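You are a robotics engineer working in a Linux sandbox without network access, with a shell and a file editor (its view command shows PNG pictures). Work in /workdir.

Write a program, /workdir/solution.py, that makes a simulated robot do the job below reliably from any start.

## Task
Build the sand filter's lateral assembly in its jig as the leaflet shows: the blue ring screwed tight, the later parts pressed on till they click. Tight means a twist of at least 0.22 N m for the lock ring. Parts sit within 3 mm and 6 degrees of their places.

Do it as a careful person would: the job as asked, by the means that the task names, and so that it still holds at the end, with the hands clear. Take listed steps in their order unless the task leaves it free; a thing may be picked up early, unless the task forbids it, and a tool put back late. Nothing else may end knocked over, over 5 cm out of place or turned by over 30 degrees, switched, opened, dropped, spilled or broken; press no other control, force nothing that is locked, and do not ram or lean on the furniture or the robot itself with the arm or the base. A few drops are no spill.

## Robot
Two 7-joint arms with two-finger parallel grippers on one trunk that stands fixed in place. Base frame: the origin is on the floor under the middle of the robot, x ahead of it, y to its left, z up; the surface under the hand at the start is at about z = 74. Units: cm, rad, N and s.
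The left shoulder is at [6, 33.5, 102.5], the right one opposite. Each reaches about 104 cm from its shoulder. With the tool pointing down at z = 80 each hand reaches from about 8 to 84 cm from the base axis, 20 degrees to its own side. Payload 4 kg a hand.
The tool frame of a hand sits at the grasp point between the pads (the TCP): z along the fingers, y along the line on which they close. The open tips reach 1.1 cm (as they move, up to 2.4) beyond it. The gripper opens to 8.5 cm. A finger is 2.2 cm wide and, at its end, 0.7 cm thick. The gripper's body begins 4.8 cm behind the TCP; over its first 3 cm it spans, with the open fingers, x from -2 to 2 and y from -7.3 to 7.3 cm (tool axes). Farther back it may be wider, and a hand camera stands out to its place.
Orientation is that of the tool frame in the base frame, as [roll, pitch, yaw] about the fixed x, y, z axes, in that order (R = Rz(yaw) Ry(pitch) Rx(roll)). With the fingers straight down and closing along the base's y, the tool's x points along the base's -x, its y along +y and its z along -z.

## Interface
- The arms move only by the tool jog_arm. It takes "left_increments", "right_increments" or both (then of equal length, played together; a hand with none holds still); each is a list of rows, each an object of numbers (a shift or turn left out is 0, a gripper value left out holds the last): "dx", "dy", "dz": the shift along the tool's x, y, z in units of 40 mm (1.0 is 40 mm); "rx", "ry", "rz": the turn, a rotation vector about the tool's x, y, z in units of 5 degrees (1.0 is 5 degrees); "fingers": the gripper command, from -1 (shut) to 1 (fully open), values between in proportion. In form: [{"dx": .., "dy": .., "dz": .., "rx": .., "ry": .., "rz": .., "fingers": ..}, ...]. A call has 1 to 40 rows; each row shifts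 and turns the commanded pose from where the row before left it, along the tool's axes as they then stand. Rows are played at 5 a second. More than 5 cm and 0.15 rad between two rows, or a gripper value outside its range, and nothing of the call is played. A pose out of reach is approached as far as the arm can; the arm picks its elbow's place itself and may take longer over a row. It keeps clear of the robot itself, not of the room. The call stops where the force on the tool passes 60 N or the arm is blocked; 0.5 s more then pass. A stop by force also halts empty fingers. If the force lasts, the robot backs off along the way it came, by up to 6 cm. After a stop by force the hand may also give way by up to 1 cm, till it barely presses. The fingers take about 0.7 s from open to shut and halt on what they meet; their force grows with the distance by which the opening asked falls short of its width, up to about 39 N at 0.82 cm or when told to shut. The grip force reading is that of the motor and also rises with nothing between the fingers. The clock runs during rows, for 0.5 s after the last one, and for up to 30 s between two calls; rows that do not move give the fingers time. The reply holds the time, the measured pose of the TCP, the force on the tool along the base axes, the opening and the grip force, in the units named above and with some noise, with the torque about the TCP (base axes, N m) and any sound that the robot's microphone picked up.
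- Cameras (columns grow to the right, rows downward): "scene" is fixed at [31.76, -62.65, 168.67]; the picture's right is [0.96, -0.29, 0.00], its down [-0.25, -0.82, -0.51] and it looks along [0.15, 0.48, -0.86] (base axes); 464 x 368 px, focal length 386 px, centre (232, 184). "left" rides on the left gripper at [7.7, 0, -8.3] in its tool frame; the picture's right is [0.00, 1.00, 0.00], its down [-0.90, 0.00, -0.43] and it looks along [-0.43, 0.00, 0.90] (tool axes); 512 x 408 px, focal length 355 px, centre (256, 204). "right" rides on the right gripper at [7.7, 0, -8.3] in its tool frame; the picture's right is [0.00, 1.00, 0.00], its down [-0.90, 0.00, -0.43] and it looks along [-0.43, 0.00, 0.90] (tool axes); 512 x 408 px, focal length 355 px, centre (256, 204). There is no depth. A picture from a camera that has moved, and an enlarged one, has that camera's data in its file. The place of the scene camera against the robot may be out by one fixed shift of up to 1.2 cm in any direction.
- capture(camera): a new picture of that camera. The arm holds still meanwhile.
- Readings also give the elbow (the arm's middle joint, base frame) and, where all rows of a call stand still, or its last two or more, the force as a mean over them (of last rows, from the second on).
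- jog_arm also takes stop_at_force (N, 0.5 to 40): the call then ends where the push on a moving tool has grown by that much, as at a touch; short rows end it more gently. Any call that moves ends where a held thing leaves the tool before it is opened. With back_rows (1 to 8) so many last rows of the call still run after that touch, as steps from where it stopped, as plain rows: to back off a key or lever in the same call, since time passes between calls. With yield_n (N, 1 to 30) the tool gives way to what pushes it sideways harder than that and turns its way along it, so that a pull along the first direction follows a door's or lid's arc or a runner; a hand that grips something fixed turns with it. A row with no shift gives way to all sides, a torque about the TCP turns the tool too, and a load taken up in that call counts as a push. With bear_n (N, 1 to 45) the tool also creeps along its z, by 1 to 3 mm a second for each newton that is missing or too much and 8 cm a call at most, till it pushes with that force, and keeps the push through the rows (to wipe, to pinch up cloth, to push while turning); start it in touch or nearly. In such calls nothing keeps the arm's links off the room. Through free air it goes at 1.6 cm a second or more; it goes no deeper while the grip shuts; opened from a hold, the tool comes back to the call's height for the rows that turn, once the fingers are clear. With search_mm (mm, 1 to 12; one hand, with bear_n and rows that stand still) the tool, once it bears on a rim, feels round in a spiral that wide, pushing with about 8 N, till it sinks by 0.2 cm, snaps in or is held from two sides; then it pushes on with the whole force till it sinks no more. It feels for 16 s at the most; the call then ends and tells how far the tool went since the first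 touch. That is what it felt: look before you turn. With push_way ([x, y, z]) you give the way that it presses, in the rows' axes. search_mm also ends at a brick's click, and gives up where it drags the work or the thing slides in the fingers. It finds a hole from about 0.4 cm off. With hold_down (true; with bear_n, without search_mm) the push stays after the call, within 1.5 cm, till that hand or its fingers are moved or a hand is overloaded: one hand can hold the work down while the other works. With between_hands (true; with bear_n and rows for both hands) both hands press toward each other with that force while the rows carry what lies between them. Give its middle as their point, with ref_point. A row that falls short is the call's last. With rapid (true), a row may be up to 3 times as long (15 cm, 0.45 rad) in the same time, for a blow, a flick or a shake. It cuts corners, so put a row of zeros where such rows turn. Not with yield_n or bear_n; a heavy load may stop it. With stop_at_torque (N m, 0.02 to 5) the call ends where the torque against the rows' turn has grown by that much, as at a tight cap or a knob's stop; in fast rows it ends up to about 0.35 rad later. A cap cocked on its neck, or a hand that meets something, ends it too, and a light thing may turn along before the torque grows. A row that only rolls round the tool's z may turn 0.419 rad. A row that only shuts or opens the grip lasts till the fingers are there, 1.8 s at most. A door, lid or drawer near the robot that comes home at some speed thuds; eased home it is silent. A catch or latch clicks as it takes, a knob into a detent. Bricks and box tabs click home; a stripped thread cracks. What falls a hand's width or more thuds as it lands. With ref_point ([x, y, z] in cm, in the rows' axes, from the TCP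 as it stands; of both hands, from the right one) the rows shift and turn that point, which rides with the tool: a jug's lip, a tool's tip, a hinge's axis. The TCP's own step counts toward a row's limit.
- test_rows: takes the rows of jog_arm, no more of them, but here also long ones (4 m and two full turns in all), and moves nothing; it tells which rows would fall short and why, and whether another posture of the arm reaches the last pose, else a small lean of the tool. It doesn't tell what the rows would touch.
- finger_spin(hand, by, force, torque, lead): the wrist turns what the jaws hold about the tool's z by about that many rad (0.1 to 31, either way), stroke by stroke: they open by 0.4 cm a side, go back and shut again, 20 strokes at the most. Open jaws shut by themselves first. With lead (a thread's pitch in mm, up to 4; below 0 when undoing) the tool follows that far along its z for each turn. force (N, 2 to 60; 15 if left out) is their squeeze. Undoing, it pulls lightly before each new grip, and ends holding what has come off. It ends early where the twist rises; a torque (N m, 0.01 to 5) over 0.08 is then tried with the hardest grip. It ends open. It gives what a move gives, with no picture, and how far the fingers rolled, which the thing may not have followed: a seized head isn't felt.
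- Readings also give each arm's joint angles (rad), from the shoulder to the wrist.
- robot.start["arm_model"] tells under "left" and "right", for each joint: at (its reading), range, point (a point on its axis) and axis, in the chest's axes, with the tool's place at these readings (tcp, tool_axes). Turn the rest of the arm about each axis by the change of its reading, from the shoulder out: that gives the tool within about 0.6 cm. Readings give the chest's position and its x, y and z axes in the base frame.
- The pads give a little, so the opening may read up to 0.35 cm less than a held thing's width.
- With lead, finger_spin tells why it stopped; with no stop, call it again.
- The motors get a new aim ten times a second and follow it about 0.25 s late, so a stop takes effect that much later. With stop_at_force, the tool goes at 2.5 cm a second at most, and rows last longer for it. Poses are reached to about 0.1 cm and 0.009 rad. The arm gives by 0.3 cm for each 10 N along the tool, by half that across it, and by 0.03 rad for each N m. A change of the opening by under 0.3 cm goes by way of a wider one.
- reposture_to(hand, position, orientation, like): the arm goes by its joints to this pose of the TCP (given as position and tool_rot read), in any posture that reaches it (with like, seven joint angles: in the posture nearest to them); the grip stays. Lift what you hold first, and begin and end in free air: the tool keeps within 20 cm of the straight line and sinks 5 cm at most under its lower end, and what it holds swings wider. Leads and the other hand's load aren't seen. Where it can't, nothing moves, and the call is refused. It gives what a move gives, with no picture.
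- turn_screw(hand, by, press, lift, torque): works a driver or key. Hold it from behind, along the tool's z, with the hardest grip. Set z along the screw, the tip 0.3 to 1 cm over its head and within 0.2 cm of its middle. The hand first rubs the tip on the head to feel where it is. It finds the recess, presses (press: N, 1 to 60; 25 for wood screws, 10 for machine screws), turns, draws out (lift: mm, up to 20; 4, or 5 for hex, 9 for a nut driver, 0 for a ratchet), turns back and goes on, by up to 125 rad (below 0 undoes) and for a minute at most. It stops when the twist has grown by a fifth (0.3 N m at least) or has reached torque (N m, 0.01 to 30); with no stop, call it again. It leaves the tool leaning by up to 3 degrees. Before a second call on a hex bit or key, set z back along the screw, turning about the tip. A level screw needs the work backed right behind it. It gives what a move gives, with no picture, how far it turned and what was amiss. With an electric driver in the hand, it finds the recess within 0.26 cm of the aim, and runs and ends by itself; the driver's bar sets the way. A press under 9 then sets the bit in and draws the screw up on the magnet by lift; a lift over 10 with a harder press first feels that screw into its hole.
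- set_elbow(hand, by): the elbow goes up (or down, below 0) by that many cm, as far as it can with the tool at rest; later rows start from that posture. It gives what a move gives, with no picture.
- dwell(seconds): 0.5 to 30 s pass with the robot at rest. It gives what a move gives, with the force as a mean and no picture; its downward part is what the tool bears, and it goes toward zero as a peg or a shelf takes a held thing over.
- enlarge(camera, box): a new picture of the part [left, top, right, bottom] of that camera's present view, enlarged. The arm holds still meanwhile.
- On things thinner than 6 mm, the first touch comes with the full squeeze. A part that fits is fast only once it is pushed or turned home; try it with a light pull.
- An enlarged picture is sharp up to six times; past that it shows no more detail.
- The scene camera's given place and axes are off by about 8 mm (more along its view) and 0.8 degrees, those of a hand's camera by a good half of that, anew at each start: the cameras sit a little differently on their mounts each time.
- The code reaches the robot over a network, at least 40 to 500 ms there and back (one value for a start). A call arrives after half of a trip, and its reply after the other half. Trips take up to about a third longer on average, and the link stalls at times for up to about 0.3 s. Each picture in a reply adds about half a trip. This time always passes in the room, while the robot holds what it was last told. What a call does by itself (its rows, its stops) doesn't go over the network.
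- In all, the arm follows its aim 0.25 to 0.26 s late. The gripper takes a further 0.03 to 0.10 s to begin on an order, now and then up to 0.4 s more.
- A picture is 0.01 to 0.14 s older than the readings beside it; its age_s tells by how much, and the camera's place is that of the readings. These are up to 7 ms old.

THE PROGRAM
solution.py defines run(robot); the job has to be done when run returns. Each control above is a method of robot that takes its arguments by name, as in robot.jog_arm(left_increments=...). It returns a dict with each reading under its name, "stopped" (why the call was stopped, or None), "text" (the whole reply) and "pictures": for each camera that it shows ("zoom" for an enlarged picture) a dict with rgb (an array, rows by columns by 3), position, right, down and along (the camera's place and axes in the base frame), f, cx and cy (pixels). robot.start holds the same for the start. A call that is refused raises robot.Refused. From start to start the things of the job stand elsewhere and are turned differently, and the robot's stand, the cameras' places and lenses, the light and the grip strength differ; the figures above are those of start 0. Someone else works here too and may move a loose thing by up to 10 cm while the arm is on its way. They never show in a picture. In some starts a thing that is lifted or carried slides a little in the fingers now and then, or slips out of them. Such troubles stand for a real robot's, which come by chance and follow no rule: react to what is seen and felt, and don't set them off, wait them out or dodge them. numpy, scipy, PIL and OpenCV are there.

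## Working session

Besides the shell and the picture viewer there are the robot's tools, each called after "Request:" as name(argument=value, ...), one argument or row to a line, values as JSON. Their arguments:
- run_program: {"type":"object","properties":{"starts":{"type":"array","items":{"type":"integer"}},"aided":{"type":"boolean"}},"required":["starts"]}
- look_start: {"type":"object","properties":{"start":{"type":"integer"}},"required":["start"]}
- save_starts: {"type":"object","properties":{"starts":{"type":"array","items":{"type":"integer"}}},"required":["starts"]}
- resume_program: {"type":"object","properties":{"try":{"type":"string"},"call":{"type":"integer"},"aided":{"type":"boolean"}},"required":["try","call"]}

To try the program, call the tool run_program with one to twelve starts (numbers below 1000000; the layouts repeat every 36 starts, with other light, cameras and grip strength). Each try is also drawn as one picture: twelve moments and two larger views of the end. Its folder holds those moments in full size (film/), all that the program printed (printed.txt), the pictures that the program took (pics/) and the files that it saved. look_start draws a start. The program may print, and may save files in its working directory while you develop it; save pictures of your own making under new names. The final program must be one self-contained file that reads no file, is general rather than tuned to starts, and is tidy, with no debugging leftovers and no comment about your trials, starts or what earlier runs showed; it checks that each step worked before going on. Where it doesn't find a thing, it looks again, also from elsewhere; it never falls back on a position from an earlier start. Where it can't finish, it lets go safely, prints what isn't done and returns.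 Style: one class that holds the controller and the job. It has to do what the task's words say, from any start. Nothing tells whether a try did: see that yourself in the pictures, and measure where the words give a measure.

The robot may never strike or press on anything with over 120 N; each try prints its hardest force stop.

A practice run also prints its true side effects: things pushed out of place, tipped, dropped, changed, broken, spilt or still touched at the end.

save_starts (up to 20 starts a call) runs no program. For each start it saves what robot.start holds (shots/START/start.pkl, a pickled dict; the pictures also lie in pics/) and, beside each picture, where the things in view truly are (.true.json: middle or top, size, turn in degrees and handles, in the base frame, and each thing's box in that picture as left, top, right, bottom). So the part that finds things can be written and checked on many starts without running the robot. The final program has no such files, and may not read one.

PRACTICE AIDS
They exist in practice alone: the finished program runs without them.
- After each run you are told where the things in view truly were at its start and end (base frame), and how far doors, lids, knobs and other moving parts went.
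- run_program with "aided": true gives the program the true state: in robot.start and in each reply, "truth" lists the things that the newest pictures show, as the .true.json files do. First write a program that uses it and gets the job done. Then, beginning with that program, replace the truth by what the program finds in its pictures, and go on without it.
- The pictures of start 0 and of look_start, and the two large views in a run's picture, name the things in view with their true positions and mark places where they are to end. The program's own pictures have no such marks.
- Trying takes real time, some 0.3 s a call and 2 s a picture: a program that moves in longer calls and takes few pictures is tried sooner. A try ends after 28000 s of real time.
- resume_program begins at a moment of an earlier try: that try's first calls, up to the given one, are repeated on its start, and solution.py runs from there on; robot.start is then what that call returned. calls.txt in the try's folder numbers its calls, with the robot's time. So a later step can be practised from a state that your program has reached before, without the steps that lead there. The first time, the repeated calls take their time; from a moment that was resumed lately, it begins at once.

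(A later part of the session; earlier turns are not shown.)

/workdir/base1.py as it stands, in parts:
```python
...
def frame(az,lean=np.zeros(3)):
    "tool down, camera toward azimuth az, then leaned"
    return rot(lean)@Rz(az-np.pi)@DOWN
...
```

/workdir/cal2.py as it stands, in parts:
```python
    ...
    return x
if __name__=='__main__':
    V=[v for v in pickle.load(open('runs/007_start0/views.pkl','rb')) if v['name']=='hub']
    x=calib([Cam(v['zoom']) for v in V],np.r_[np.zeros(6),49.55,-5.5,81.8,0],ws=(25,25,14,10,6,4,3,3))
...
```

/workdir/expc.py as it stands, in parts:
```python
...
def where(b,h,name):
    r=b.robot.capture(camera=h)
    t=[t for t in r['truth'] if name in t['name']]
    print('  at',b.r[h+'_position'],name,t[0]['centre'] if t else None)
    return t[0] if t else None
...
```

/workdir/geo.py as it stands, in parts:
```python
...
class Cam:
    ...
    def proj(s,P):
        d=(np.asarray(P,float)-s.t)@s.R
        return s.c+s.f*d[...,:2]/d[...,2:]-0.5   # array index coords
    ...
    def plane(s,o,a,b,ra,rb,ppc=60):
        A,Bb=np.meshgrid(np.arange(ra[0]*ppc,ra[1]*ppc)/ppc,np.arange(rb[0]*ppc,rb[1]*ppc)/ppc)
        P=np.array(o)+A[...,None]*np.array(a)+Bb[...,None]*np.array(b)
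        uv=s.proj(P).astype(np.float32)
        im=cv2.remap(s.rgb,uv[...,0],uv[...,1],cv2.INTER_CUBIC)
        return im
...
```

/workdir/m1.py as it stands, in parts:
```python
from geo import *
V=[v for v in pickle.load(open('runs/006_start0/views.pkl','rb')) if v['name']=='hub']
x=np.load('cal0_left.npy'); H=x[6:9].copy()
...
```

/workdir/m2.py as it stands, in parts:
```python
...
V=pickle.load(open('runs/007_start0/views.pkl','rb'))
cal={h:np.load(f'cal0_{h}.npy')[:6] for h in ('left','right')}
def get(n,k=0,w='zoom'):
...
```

View /workdir/v/a.png

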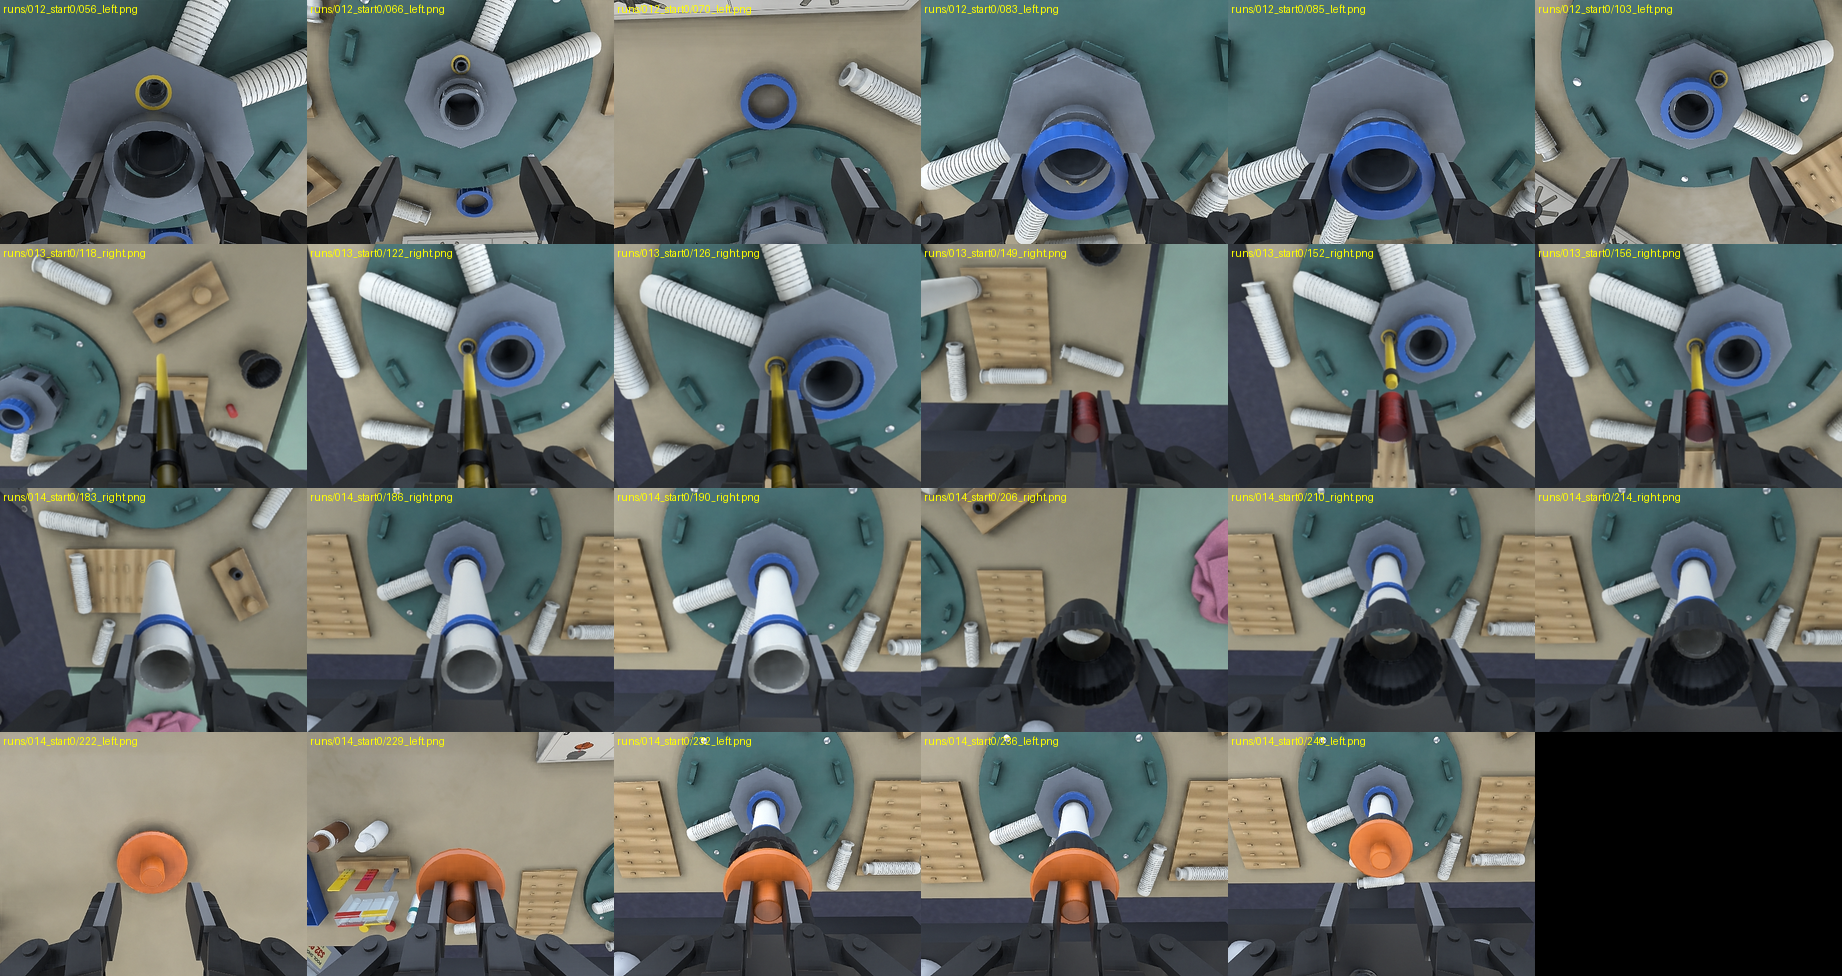

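```bash
cd /workdir
cat > col.py <<'EOF'
from geo import *
import json,collections
S=collections.defaultdict(list); info=[]
for s in range(20):
    st=pickle.load(open(f'shots/{s}/start.pkl','rb'))
    allt={}
    for c in ('scene','left','right'):
        for t in json.load(open(f'shots/{s}/pics/000_{c}.true.json'))['things']: allt[t['name']]=t
    if 'leaflet' in allt and 'filter hub' in allt: print(s,'leaflet-hub',np.round(np.array(allt['leaflet']['centre'])-allt['filter hub']['centre'],1),allt['leaflet']['yaw'],allt['leaflet']['size'],allt['leaflet']['tilt'])
    for h in ('left','right'):
        c=Cam(st['pictures'][h]); im=cv2.GaussianBlur(c.rgb.astype(np.float32),(0,0),1)+1
        a=np.log(im[...,0]/im[...,1]); b=np.log(im[...,2]/im[...,1]); v=im.mean(2)
        m=(a>-0.05)&(a<0.17)&(b<-0.06)&(b>-0.33)&(v>70)
        ta,tb,tv=np.median(a[m]),np.median(b[m]),np.median(v[m])
        info.append((c.f,ta,tb,tv,a[m].std(),b[m].std()))
        for t in json.load(open(f'shots/{s}/pics/000_{h}.true.json'))['things']:
            p=np.array(t['centre']); n=t['name']
            offs={'slotted lateral':[0,0,0],'hub cover':[0,4.2,-.4],'lock ring':[0,2.5,.8],'standpipe':[0,0,-2],'bleed screen':[0,0,0],'diffuser cup':[0,0,1],'sand shield':[0,0,0],'filter hub':[0,9,-3.3],'lateral board':[0,0,0]}
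            if n not in offs: continue
            u,w=c.proj(p+offs[n]).round().astype(int)
            if 0<=u<512 and 0<=w<270: S[n].append((a[w,u]-ta,b[w,u]-tb,v[w,u]/tv))
np.set_printoptions(precision=2,suppress=True,linewidth=200)
print('f,ta,tb,tv,sa,sb',np.percentile(info,[0,50,100],axis=0))
for n,x in S.items(): print(n,len(x),*np.percentile(x,[3,20,50,80,97],axis=0).T)
EOF
python3 col.py
```

```text
f,ta,tb,tv,sa,sb [[355.2    0.03  -0.2  109.04   0.01   0.02]
 [355.2    0.07  -0.14 146.87   0.03   0.04]
 [355.2    0.14  -0.09 179.79   0.05   0.06]]
slotted lateral 113 [-0.11 -0.08 -0.07 -0.06 -0.05] [0.11 0.12 0.14 0.16 0.18] [1.22 1.34 1.43 1.53 1.61]
hub cover 11 [-0.16 -0.15 -0.14 -0.14 -0.13] [0.23 0.24 0.25 0.26 0.26] [0.84 0.89 0.91 0.92 0.95]
filter hub 14 [-0.47 -0.45 -0.43 -0.4  -0.38] [0.14 0.15 0.17 0.18 0.18] [0.62 0.64 0.69 0.78 0.82]
standpipe 6 [-0.08 -0.08 -0.05 -0.04 -0.04] [0.09 0.09 0.11 0.13 0.14] [1.   1.13 1.24 1.27 1.32]
bleed screen 8 [-0.03  0.19  0.58  0.86  0.9 ] [0.02 0.07 0.09 0.12 0.13] [0.58 0.74 0.8  0.88 1.15]
diffuser cup 10 [-0.15 -0.12 -0.1  -0.03  0.03] [0.11 0.17 0.19 0.27 0.31] [0.06 0.07 0.1  0.14 0.19]
lock ring 9 [-0.46 -0.44 -0.41 -0.23 -0.16] [0.39 0.46 0.63 0.65 0.65] [0.85 0.87 0.9  0.92 0.95]
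sand shield 17 [0.49 0.52 0.58 0.66 0.71] [-0.92 -0.79 -0.57 -0.47 -0.43] [0.52 0.66 0.82 0.94 0.98]
lateral board 15 [-0.07  0.04  0.1   0.12  0.14] [-0.18 -0.15 -0.14  0.05  0.13] [0.64 0.69 0.9  1.12 1.42]
```

```bash
mkdir -p /workdir/src && cd /workdir/src && cat > a_head.py <<'EOF'
"""Builds the sand filter's lateral assembly in its jig, in the order of the leaflet.

Each hand camera is first calibrated on the hub, then the table is surveyed. Every part is
measured by fitting its model to the edges in the pictures: where it lies, how it sits in the
fingers and, once let go, whether it sits in its place.
Units are cm, rad and N. A pose is a 4 x 4 matrix; a part's origin is its middle, its z its axis.
"""
from types import SimpleNamespace as Record

import cv2
import numpy as np
from scipy.ndimage import map_coordinates
from scipy.spatial.transform import Rotation

AHEAD, LEFT, UP = np.eye(3)
SIDE = {'left': 1, 'right': -1}


# ---------------------------------------------------------------- geometry

def unit(vector):
    return vector / np.linalg.norm(vector)


def level(azimuth):
    return np.array([np.cos(azimuth), np.sin(azimuth), 0.0])


def bearing(vector):
    return np.arctan2(vector[1], vector[0])


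def wrap(angle):
    return (angle + np.pi) % (2 * np.pi) - np.pi


def angle_between(a, b):
    return np.arctan2(np.linalg.norm(np.cross(a, b)), a @ b)


def turn(vector):
    return Rotation.from_rotvec(vector).as_matrix()


def turn_vector(matrix):
    return Rotation.from_matrix(matrix).as_rotvec()


def swing(a, b):
    """The rotation vector of the shortest turn from direction a to direction b."""
    axis = np.cross(a, b)
    return angle_between(a, b) * (unit(axis) if np.linalg.norm(axis) > 1e-9 else AHEAD)


def pose_of(point=(0, 0, 0), axes=np.eye(3)):
    pose = np.eye(4)
    pose[:3, :3], pose[:3, 3] = axes, point
    return pose


def inverse(pose):
    return pose_of(-pose[:3, 3] @ pose[:3, :3], pose[:3, :3].T)


def shifted(pose, shift):
    return pose_of(pose[:3, 3] + shift, pose[:3, :3])


def carry(pose, points):
    return points @ pose[:3, :3].T + pose[:3, 3]


def gap(a, b):
    return np.linalg.norm(a[:3, 3] - b[:3, 3])


def tool_axes(azimuth, lean):
    """Fingers down with the camera toward azimuth, then turned by the rotation vector lean."""
    return turn(lean) @ np.column_stack([level(azimuth), level(azimuth - np.pi / 2), -UP])


def azimuth_and_lean(pose):
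    lean = swing(-UP, pose[:3, 2])
    return bearing(turn(-lean) @ pose[:3, 0]), lean


def circle(height, radius, corners=48, offset=0.0):
    angles = np.arange(corners) * 2 * np.pi / corners
    return np.column_stack([offset + radius * np.cos(angles), radius * np.sin(angles), np.full(corners, height)])


def resample(loop, lengths, spacing):
    """Evenly spaced points on a closed polyline, and the number of the side that each lies on."""
    ends = np.concatenate([[0], np.cumsum(lengths)])
    spots = np.arange(spacing / 2, ends[-1], spacing)
    sides = np.searchsorted(ends, spots) - 1
    share = ((spots - ends[sides]) / lengths[sides])[:, None]
    return loop[sides] * (1 - share) + np.roll(loop, -1, axis=0)[sides] * share, sides


EOF
cat > b_models.py <<'EOF'
# ---------------------------------------------------------------- the parts and the hand

def piece(colour, *profile, corners=48):
    """A convex piece of a part: the hull of the circles (height, radius) about its axis."""
    return Record(colour=colour, profile=np.array(profile),
                  points=np.vstack([circle(height, radius, corners) for height, radius in profile]))


def post_top(azimuth):
    """The top face of the hub's post at that corner of the octagon."""
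    a, b = level(azimuth - np.pi / 8), level(azimuth + np.pi / 8)
    to_a, to_b = np.cross(UP, a), np.cross(b, UP)
    return np.array([5.5 * a + 1.18 * to_a, 5.953 * level(azimuth), 5.5 * b + 1.18 * to_b,
                     4.7 * b + 1.18 * to_b, 5.087 * level(azimuth), 4.7 * a + 1.18 * to_a]) + 0.35 * UP


SPIGOT = 3.7            # from the hub's axis, along its x
HUB_HEIGHT = 4.5        # of its middle over the table
JIG_RADIUS, JIG_HEIGHT = 15.5, 1.2
HUB = Record(name='hub', pieces=[],
             rims=[circle(3.3, 2.096), circle(3.3, 1.637), circle(1.33, 0.615, offset=SPIGOT),
                   circle(1.33, 0.432, offset=SPIGOT)] + [post_top(k * np.pi / 4) for k in range(8)])

LATERAL = Record(
    name='lateral', rims=[],
    pieces=[piece('white', (-5.45, 1.25), (-5.2, 1.25)), piece('white', (-5.2, 0.9), (-4.05, 0.9)),
            piece('white', (-4.05, 1.3), (4.75, 1.3), (5.3, 1.15), (5.45, 0.85))])
COVER = Record(
    name='hub cover',
    rims=[circle(0.9, 2.7), circle(0.9, 2.2), circle(-0.4, 1.0, offset=SPIGOT), circle(-0.4, 0.8, offset=SPIGOT)],
    pieces=[piece('grey', (-0.9, 5.95), (-0.4, 5.95), corners=8), piece('grey', (-0.4, 2.7), (0.9, 2.7))])
RING = Record(
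    name='lock ring', rims=[circle(0.8, 2.15)],
    pieces=[piece('blue', (-0.8, 2.88), (0.8, 2.88))])
TUBE = Record(
    name='air bleed tube', rims=[],
    pieces=[piece('yellow', (-6.25, 0.4), (6.25, 0.4)), piece('black', (4.85, 0.6), (5.45, 0.6))])
SCREEN = Record(
    name='bleed screen', rims=[circle(1.3, 0.6)],
    pieces=[piece('red', (-1.3, 0.8), (1.1, 0.8), (1.3, 0.6))])
STANDPIPE = Record(
    name='standpipe', rims=[circle(9.5, 1.6), circle(9.5, 1.25)],
    pieces=[piece('white', (-9.5, 1.6), (9.5, 1.6)), piece('blue', (6.7, 1.9), (7.3, 1.9))])
CUP = Record(
    name='diffuser cup', rims=[circle(2.5, 2.77), circle(2.5, 2.5)],
    pieces=[piece('black', (-2.5, 2.0), (-0.5, 2.0)), piece('black', (-0.5, 2.0), (1.0, 2.77), (2.5, 2.77))])
SHIELD = Record(
    name='sand shield', rims=[circle(1.4, 0.75)],
    pieces=[piece('orange', (-1.4, 2.4), (-0.8, 2.4)), piece('orange', (-0.8, 2.8), (-0.55, 2.8), (-0.4, 2.6)),
            piece('orange', (-0.4, 0.9), (1.25, 0.9), (1.4, 0.75))])

WRIST, UPPER_ARM, FOREARM = 31.0, 42.1, 31.45


def tip_reach(opening):
    """How far the finger tips stand beyond the TCP."""
    return np.sqrt(5.715 ** 2 - (opening / 2 - 0.5) ** 2) - 3.26


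def hand_boxes(opening):
    """The hand as boxes [low, high] in the tool frame: first the fingers, then the rest."""
    half, tip = opening / 2, tip_reach(opening)
    finger = [((-1.1, half, tip - 3.8), (1.1, half + 0.75, tip)),
              ((-1.1, half + 0.7, tip - 4.0), (1.1, half + 1.45, tip - 0.7)),
              ((-1.95, half + 0.2, -6.0), (1.95, half + 3.1, tip - 3.5))]
    boxes = []
    for (x0, y0, z0), (x1, y1, z1) in finger:
        boxes += [((x0, y0, z0), (x1, y1, z1)), ((x0, -y1, z0), (x1, -y0, z1))]
    boxes += [((-2.0, -7.0, -10.0), (2.0, 7.0, -4.8)),          # knuckles
              ((-4.4, -4.4, -36.0), (4.4, 4.4, -7.8)),          # palm and wrist
              ((4.0, -2.3, -13.0), (11.0, 2.3, -7.0)),          # camera
              ((4.0, -4.6, -22.0), (9.5, 4.6, -13.0))]          # the wrist's own camera housing
    return np.array(boxes)


EOF
cat > c_vision.py <<'EOF'
# ---------------------------------------------------------------- pictures

def project(view, points):
    seen = (points - view.camera[:3, 3]) @ view.camera[:3, :3]
    return view.centre + view.focal * seen[..., :2] / np.maximum(seen[..., 2:], 0.5)


def at_height(view, pixels, height):
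    """Where the rays through these pixels meet a level plane."""
    flat = (np.asarray(pixels, float) - view.centre) / view.focal
    rays = np.concatenate([flat, np.ones_like(flat[..., :1])], axis=-1) @ view.camera[:3, :3].T
    return view.camera[:3, 3] + rays * (height - view.camera[2, 3]) / rays[..., 2:]


def sample(image, pixels, outside=0.0):
    return map_coordinates(image, [pixels[..., 1], pixels[..., 0]], order=1, cval=outside)


def pixels_per_cm(view, point):
    return view.focal / max((point - view.camera[:3, 3]) @ view.camera[:3, 2], 3.0)


def tints(rgb):
    """Red and blue against green as logarithms, and the brightness, for each pixel."""
    soft = cv2.GaussianBlur(rgb.astype(np.float32), (0, 0), 0.7) + 4
    return np.log(soft[..., 0] / soft[..., 1]), np.log(soft[..., 2] / soft[..., 1]), soft.mean(axis=2)


def table_tint(pictures):
    """The commonest beige in these pictures of one camera: the white balance for it."""
    red, blue, light = (np.concatenate([x.ravel() for x in band]) for band in zip(*map(tints, pictures)))
    beige = (abs(red - 0.07) < 0.13) & (abs(blue + 0.15) < 0.11) & (light > 60) & (light < 225)
    tint = np.array([0.07, -0.15])
    for radius in (1.0, 0.08, 0.04, 0.03):
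        near = beige & (np.hypot(red - tint[0], blue - tint[1]) < radius)
        if near.any():
            tint = np.array([np.median(red[near]), np.median(blue[near])])
    return tint


def colour_masks(rgb, tint):
    """Sorts the pixels by colour, judged against the table's tint and brightness."""
    red, blue, light = tints(rgb)
    red, blue = red - tint[0], blue - tint[1]
    table = (abs(red + 0.4 * blue) < 0.055) & (abs(blue) < 0.07)
    green = (red < -0.3) & (blue > 0.03) & (blue < 0.33)
    known = np.concatenate([light[table], light[green] / 0.7])
    light = light / np.median(known if known.size > 2000 else light)
    neutral = (abs(red + 0.07) < 0.075) & (blue > 0.07) & (blue < 0.22)
    lit = light > 0.14
    masks = {'table': table & (light > 0.3), 'green': green & lit,
             'wood': (red > 0.04) & (red < 0.3) & (blue < -0.05) & (blue > -0.36) & lit,
             'paper': neutral & (light > 0.7), 'white': neutral & (light > 1.03),
             'grey': (red < -0.07) & (red > -0.27) & (blue > 0.18) & (blue < 0.38) & (light > 0.3) & (light < 1.3),
             'blue': (red < -0.25) & (blue > 0.42) & lit,
             'red': (red > 0.42) & (abs(blue - 0.06) < 0.2) & lit,
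             'orange': (red > 0.3) & (blue < -0.16) & lit,
             'yellow': (abs(red) < 0.22) & (blue < -0.36) & lit,
             'black': light < 0.3}
    return {name: mask.astype(np.float32) for name, mask in masks.items()}


def visible(view, points):
    """Which points lie inside the picture and not behind the camera's own fingers."""
    pixels = project(view, points)
    inside = np.all((pixels > 3) & (pixels < np.array(view.rgb.shape[1::-1]) - 4), axis=-1)
    to_tool = inverse(view.tool)
    eye = carry(to_tool, view.camera[:3, 3])
    rays = carry(to_tool, points) - eye
    cuts = (hand_boxes(view.opening)[:8, :, None] - eye) / np.where(rays == 0, 1e-9, rays)
    enter, leave = cuts.min(axis=1).max(axis=-1), cuts.max(axis=1).min(axis=-1)
    return inside & ~np.any((enter < leave) & (enter > 0) & (enter < 0.97), axis=0)


def hulls(kind, pose, view):
    """For each piece of a part, the corners of its outline in the picture and on the part."""
    found = []
    for body in kind.pieces:
        pixels = project(view, carry(pose, body.points))
        order = cv2.convexHull(pixels.astype(np.float32), returnPoints=False).ravel()
        found.append((pixels[order], body.points[order], body.colour))
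    return found


def silhouette(view, polygons):
    mask = np.zeros(view.rgb.shape[:2], np.uint8)
    for polygon in polygons:
        cv2.fillPoly(mask, [np.round(polygon * 16).astype(np.int32)], 1, shift=4)
    return mask


def edges(kind, pose, view, spacing=4.0):
    """Points along the edges that a part shows: (on the part, normal in the picture, colour inside)."""
    loops = hulls(kind, pose, view)
    covered = silhouette(view, [pixels for pixels, _, _ in loops])
    for rim in kind.rims:
        points = carry(pose, rim)
        if unit(view.camera[:3, 3] - points[0]) @ pose[:3, 2] > 0.2:
            loops.append((project(view, points), rim, None))
    found = []
    for pixels, corners, colour in loops:
        steps = np.roll(pixels, -1, axis=0) - pixels
        lengths = np.linalg.norm(steps, axis=1) + 1e-9
        points, sides = resample(corners, lengths, np.clip(lengths.sum() / 24, 1.0, spacing))
        normals = (steps[:, ::-1] * [1, -1] / lengths[:, None])[sides]
        keep = visible(view, carry(pose, points))
        if colour:
            keep &= sample(covered, project(view, carry(pose, points)) + 2.0 * normals) == 0
        if keep.any():
            found.append((points[keep], normals[keep], colour))
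    return found


def edge_offsets(view, pixels, normals, colour, reach):
    """How far along its normal the likeliest edge lies from each pixel, and whether there is one."""
    step = max(0.5, reach / 16)
    offsets = np.arange(-round(reach / step) - 4, round(reach / step) + 5) * step
    spots = (pixels[:, None] + offsets[None, :, None] * normals[:, None]).astype(np.float32)
    profile = cv2.remap(view.soft, spots[..., 0], spots[..., 1], cv2.INTER_LINEAR, borderMode=cv2.BORDER_REPLICATE)
    slope = np.linalg.norm(profile[:, 5:-3] - profile[:, 3:-5], axis=2)
    merit = np.sqrt(slope) * np.exp(-0.6 * (offsets[4:-4] / reach) ** 2)
    if colour:
        mask = sample(view.masks[colour], spots)
        merit *= 0.3 + np.maximum(mask[:, :-8] + mask[:, 1:-7] - mask[:, 8:] - mask[:, 7:-1], 0) / 2
    peak = (slope[:, 1:-1] >= slope[:, :-2]) & (slope[:, 1:-1] > slope[:, 2:])
    rows, best = np.arange(len(pixels)), np.argmax(merit[:, 1:-1] * peak, axis=1) + 1
    before, top, after = (slope[rows, best + k] for k in (-1, 0, 1))
    fine = np.clip(0.5 * (before - after) / np.minimum(before - 2 * top + after, -1e-6), -0.5, 0.5)
    return offsets[best + 4] + fine * step, peak[rows, best - 1] & (top > 0.22)


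def edge_equations(kind, pose, view, reach):
    """Edge offsets in cm, their derivatives by the part's and the camera's motion, and the count sought."""
    scale = pixels_per_cm(view, pose[:3, 3])
    axes, equations, sought = view.camera[:3, :3], [np.zeros((0, 13))], 0
    for points, normals, colour in edges(kind, pose, view):
        points = carry(pose, points)
        offsets, found = edge_offsets(view, project(view, points), normals, colour, max(reach * scale, 2.0))
        seen = (points - view.camera[:3, 3]) @ axes
        slant = -np.sum(normals * seen[:, :2], axis=1) / seen[:, 2]
        slope = np.column_stack([normals, slant]) * view.focal / seen[:, 2:]
        in_base = slope @ axes.T
        rows = np.column_stack([offsets, in_base, np.cross(points - pose[:3, 3], in_base),
                                -slope, np.cross(slope, seen)])
        equations.append(rows[found] / scale)
        sought += len(points)
    return np.vstack(equations), sought


def fit(kind, pose, views, spread, reaches=(0.8, 0.5, 0.3, 0.2, 0.12, 0.08), frame=np.eye(3), lens=0.0):
    """Moves a part's pose until its edges lie on those in the views.

    spread is the doubt about the given pose: three shifts and three turns in the axes of frame.
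    With lens > 0 the camera's mounting is fitted too, and the views are corrected in place.
    Returns the pose and the share of its edges that were found there.
    """
    doubt = np.concatenate([spread, np.repeat([0.5, 0.01], 3) * lens]) + 1e-6
    basis = np.eye(12)
    basis[:3, :3] = basis[3:6, 3:6] = frame
    total = np.zeros(12)
    for reach in reaches:
        blocks, noise = [], []
        for view in views:
            rows = edge_equations(kind, pose, view, reach)[0]
            blocks.append(rows)
            noise.append(np.full(len(rows), max(reach / 4, 0.5 / pixels_per_cm(view, pose[:3, 3]))))
        weight = np.concatenate([np.full(len(rows), min(1, 60 / (len(rows) + 1))) for rows in blocks])
        rows, noise = np.vstack(blocks), np.concatenate(noise)
        offsets, slopes = rows[:, 0], rows[:, 1:] @ basis
        change = np.zeros(12)
        for slack in (4, 2, 1, 1, 1):
            trust = weight / noise ** 2 / (1 + ((offsets - slopes @ change) / (slack * noise)) ** 2) ** 2
            change = np.linalg.solve(slopes.T * trust @ slopes + np.diag(doubt ** -2.0),
                                     slopes.T @ (trust * offsets) - total / doubt ** 2)
        total += change
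        pose = pose_of(pose[:3, 3] + frame @ change[:3], turn(frame @ change[3:6]) @ pose[:3, :3])
        for view in views if lens else ():
            view.camera = view.camera @ pose_of(change[6:9], turn(change[9:]))
    return pose, support(kind, pose, views)


def support(kind, pose, views):
    """The share of a part's edges that the views show where the pose puts them."""
    hits = sought = 0
    for view in views:
        rows, count = edge_equations(kind, pose, view, 0.1)
        hits += np.sum(abs(rows[:, 0]) < max(0.05, 0.8 / pixels_per_cm(view, pose[:3, 3])))
        sought += count
    return hits / max(sought, 30)


EOF
cat > /workdir/t_dims.py <<'EOF'
import pickle,sys
for f in ('a_head','b_models','c_vision'): exec(open(f'/workdir/src/{f}.py').read())
np.set_printoptions(precision=3,suppress=True,linewidth=200)
def mkview(p,pos,rot,cal,tint,opening=8.5):
    R=np.array([p['right'],p['down'],p['along']]).T; u,_,vt=np.linalg.svd(R)
    cam=pose_of(p['position'],u@vt)@pose_of(cal[:3],turn(cal[3:6]))
    rgb=np.asarray(p['rgb'])
    return Record(rgb=rgb,soft=8*np.log(cv2.GaussianBlur(rgb.astype(np.float32),(0,0),0.8)+40),camera=cam,focal=p['f'],centre=np.array([p['cx'],p['cy']])-0.5,
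        tool=pose_of(pos,Rotation.from_euler('xyz',rot).as_matrix()),opening=opening,masks=colour_masks(rgb,tint))
def draw(kind,pose,view,im=None):
    im=view.rgb.copy() if im is None else im
    for pts,n,c in edges(kind,pose,view):
        px=project(view,carry(pose,pts)); off,ok=edge_offsets(view,px,n,c,max(2,0.1*pixels_per_cm(view,pose[:3,3])))
        for p,o,k in zip(px,off,ok):
            cv2.circle(im,tuple(np.round(p*16).astype(int)),10,(0,255,0) if k and abs(o)<max(.8,.05*pixels_per_cm(view,pose[:3,3])) else (255,0,255),-1,shift=4)
    return im
if __name__=='__main__':
    V=pickle.load(open('runs/006_start0/views.pkl','rb'))+[v for v in pickle.load(open('runs/007_start0/views.pkl','rb')) if 'zoom' in v]
    tint={h:table_tint([v['full']['rgb'] for v in V if v['h']==h]) for h in SIDE}; print(tint)
    cal={h:np.load(f'cal0_{h}.npy')[:6] for h in SIDE}
    def vs(n,h=None): return [mkview(v['zoom'],v['pos'],v['rot'],cal[v['h']],tint[v['h']]) for v in V if v['name'].startswith(n) and h in (None,v['h'])]
    ims=[]
    up=lambda p,yaw=0: pose_of(p,turn(UP*np.radians(yaw)))
    for kind,n,h,pose in ((HUB,'hub','left',up([49.5,-5.5,78.5],180)),(HUB,'hub','right',up([49.5,-5.5,78.5],180)),(COVER,'cover',None,up([64.3,20.6,74.9],-139)),(RING,'ring',None,up([68.2,-3.4,74.8])),(SHIELD,'shield',None,up([69.3,40.1,75.4])),
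        (LATERAL,'lat',None,pose_of([49.7,34.8,75.2],turn(swing(UP,level(np.radians(-164)))))),(SCREEN,'screen',None,up([46.4,-42.2,75.3])),(CUP,'cup',None,up([56.3,-44.2,76.5])),(TUBE,'tube',None,up([63.8,-28.4,82.05])),(STANDPIPE,'pipe',None,up([50.5,-25.9,84.4]))):
        views=vs(n,h); c0=views[0].camera.copy()
        p,s=fit(kind,pose,views,np.array([.5,.5,.5,.05,.05,.05]),lens=1. if kind is HUB else 0.,reaches=(.3,.3,.2,.12,.08,.08))
        print(kind.name,p[:3,3]-pose[:3,3],turn_vector(p[:3,:3]@pose[:3,:3].T),round(s,2))
        if kind is HUB:
            d=inverse(c0)@views[0].camera; print('  dcal',d[:3,3],turn_vector(d[:3,:3])); cal[h]=cal[h]+np.r_[d[:3,3],turn_vector(d[:3,:3])]
        ims.append(draw(kind,p,views[-1]))
        if kind in (SHIELD,CUP): ims.append(draw(kind,p,views[0]))
    cv2.imwrite('v/a.png',np.vstack([np.hstack(ims[i:i+4]) for i in (0,4,8)])[...,::-1])
EOF
cd /workdir; python3 t_dims.py
```

```text
{'left': array([ 0.042, -0.12 ], dtype=float32), 'right': array([ 0.03 , -0.129], dtype=float32)}
hub [ 0.08  -0.026 -0.038] [-0.    -0.001  0.003] 0.91
  dcal [ 0.021 -0.025 -0.067] [-0.002 -0.001  0.002]
hub [ 0.068  0.024 -0.025] [ 0.001 -0.002  0.001] 0.93
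  dcal [-0.    -0.     0.019] [ 0.    -0.     0.001]
hub cover [ 0.033 -0.008  0.016] [-0.001  0.002  0.004] 0.83
lock ring [ 0.085 -0.043 -0.05 ] [-0.002 -0.011  0.003] 0.9
sand shield [ 0.112 -0.057  0.039] [-0.004  0.021 -0.009] 0.88
lateral [ 0.082 -0.063  0.057] [ 0.001 -0.01  -0.005] 0.88
bleed screen [ 0.178  0.029 -0.114] [-0.    -0.002  0.003] 0.97
diffuser cup [ 0.011 -0.028  0.028] [-0.003 -0.004 -0.013] 0.9
air bleed tube [ 0.437  0.276 -0.34 ] [-0.084  0.057  0.005] 0.77
standpipe [-0.128 -0.228  0.145] [-0.005  0.003  0.   ] 0.92
```

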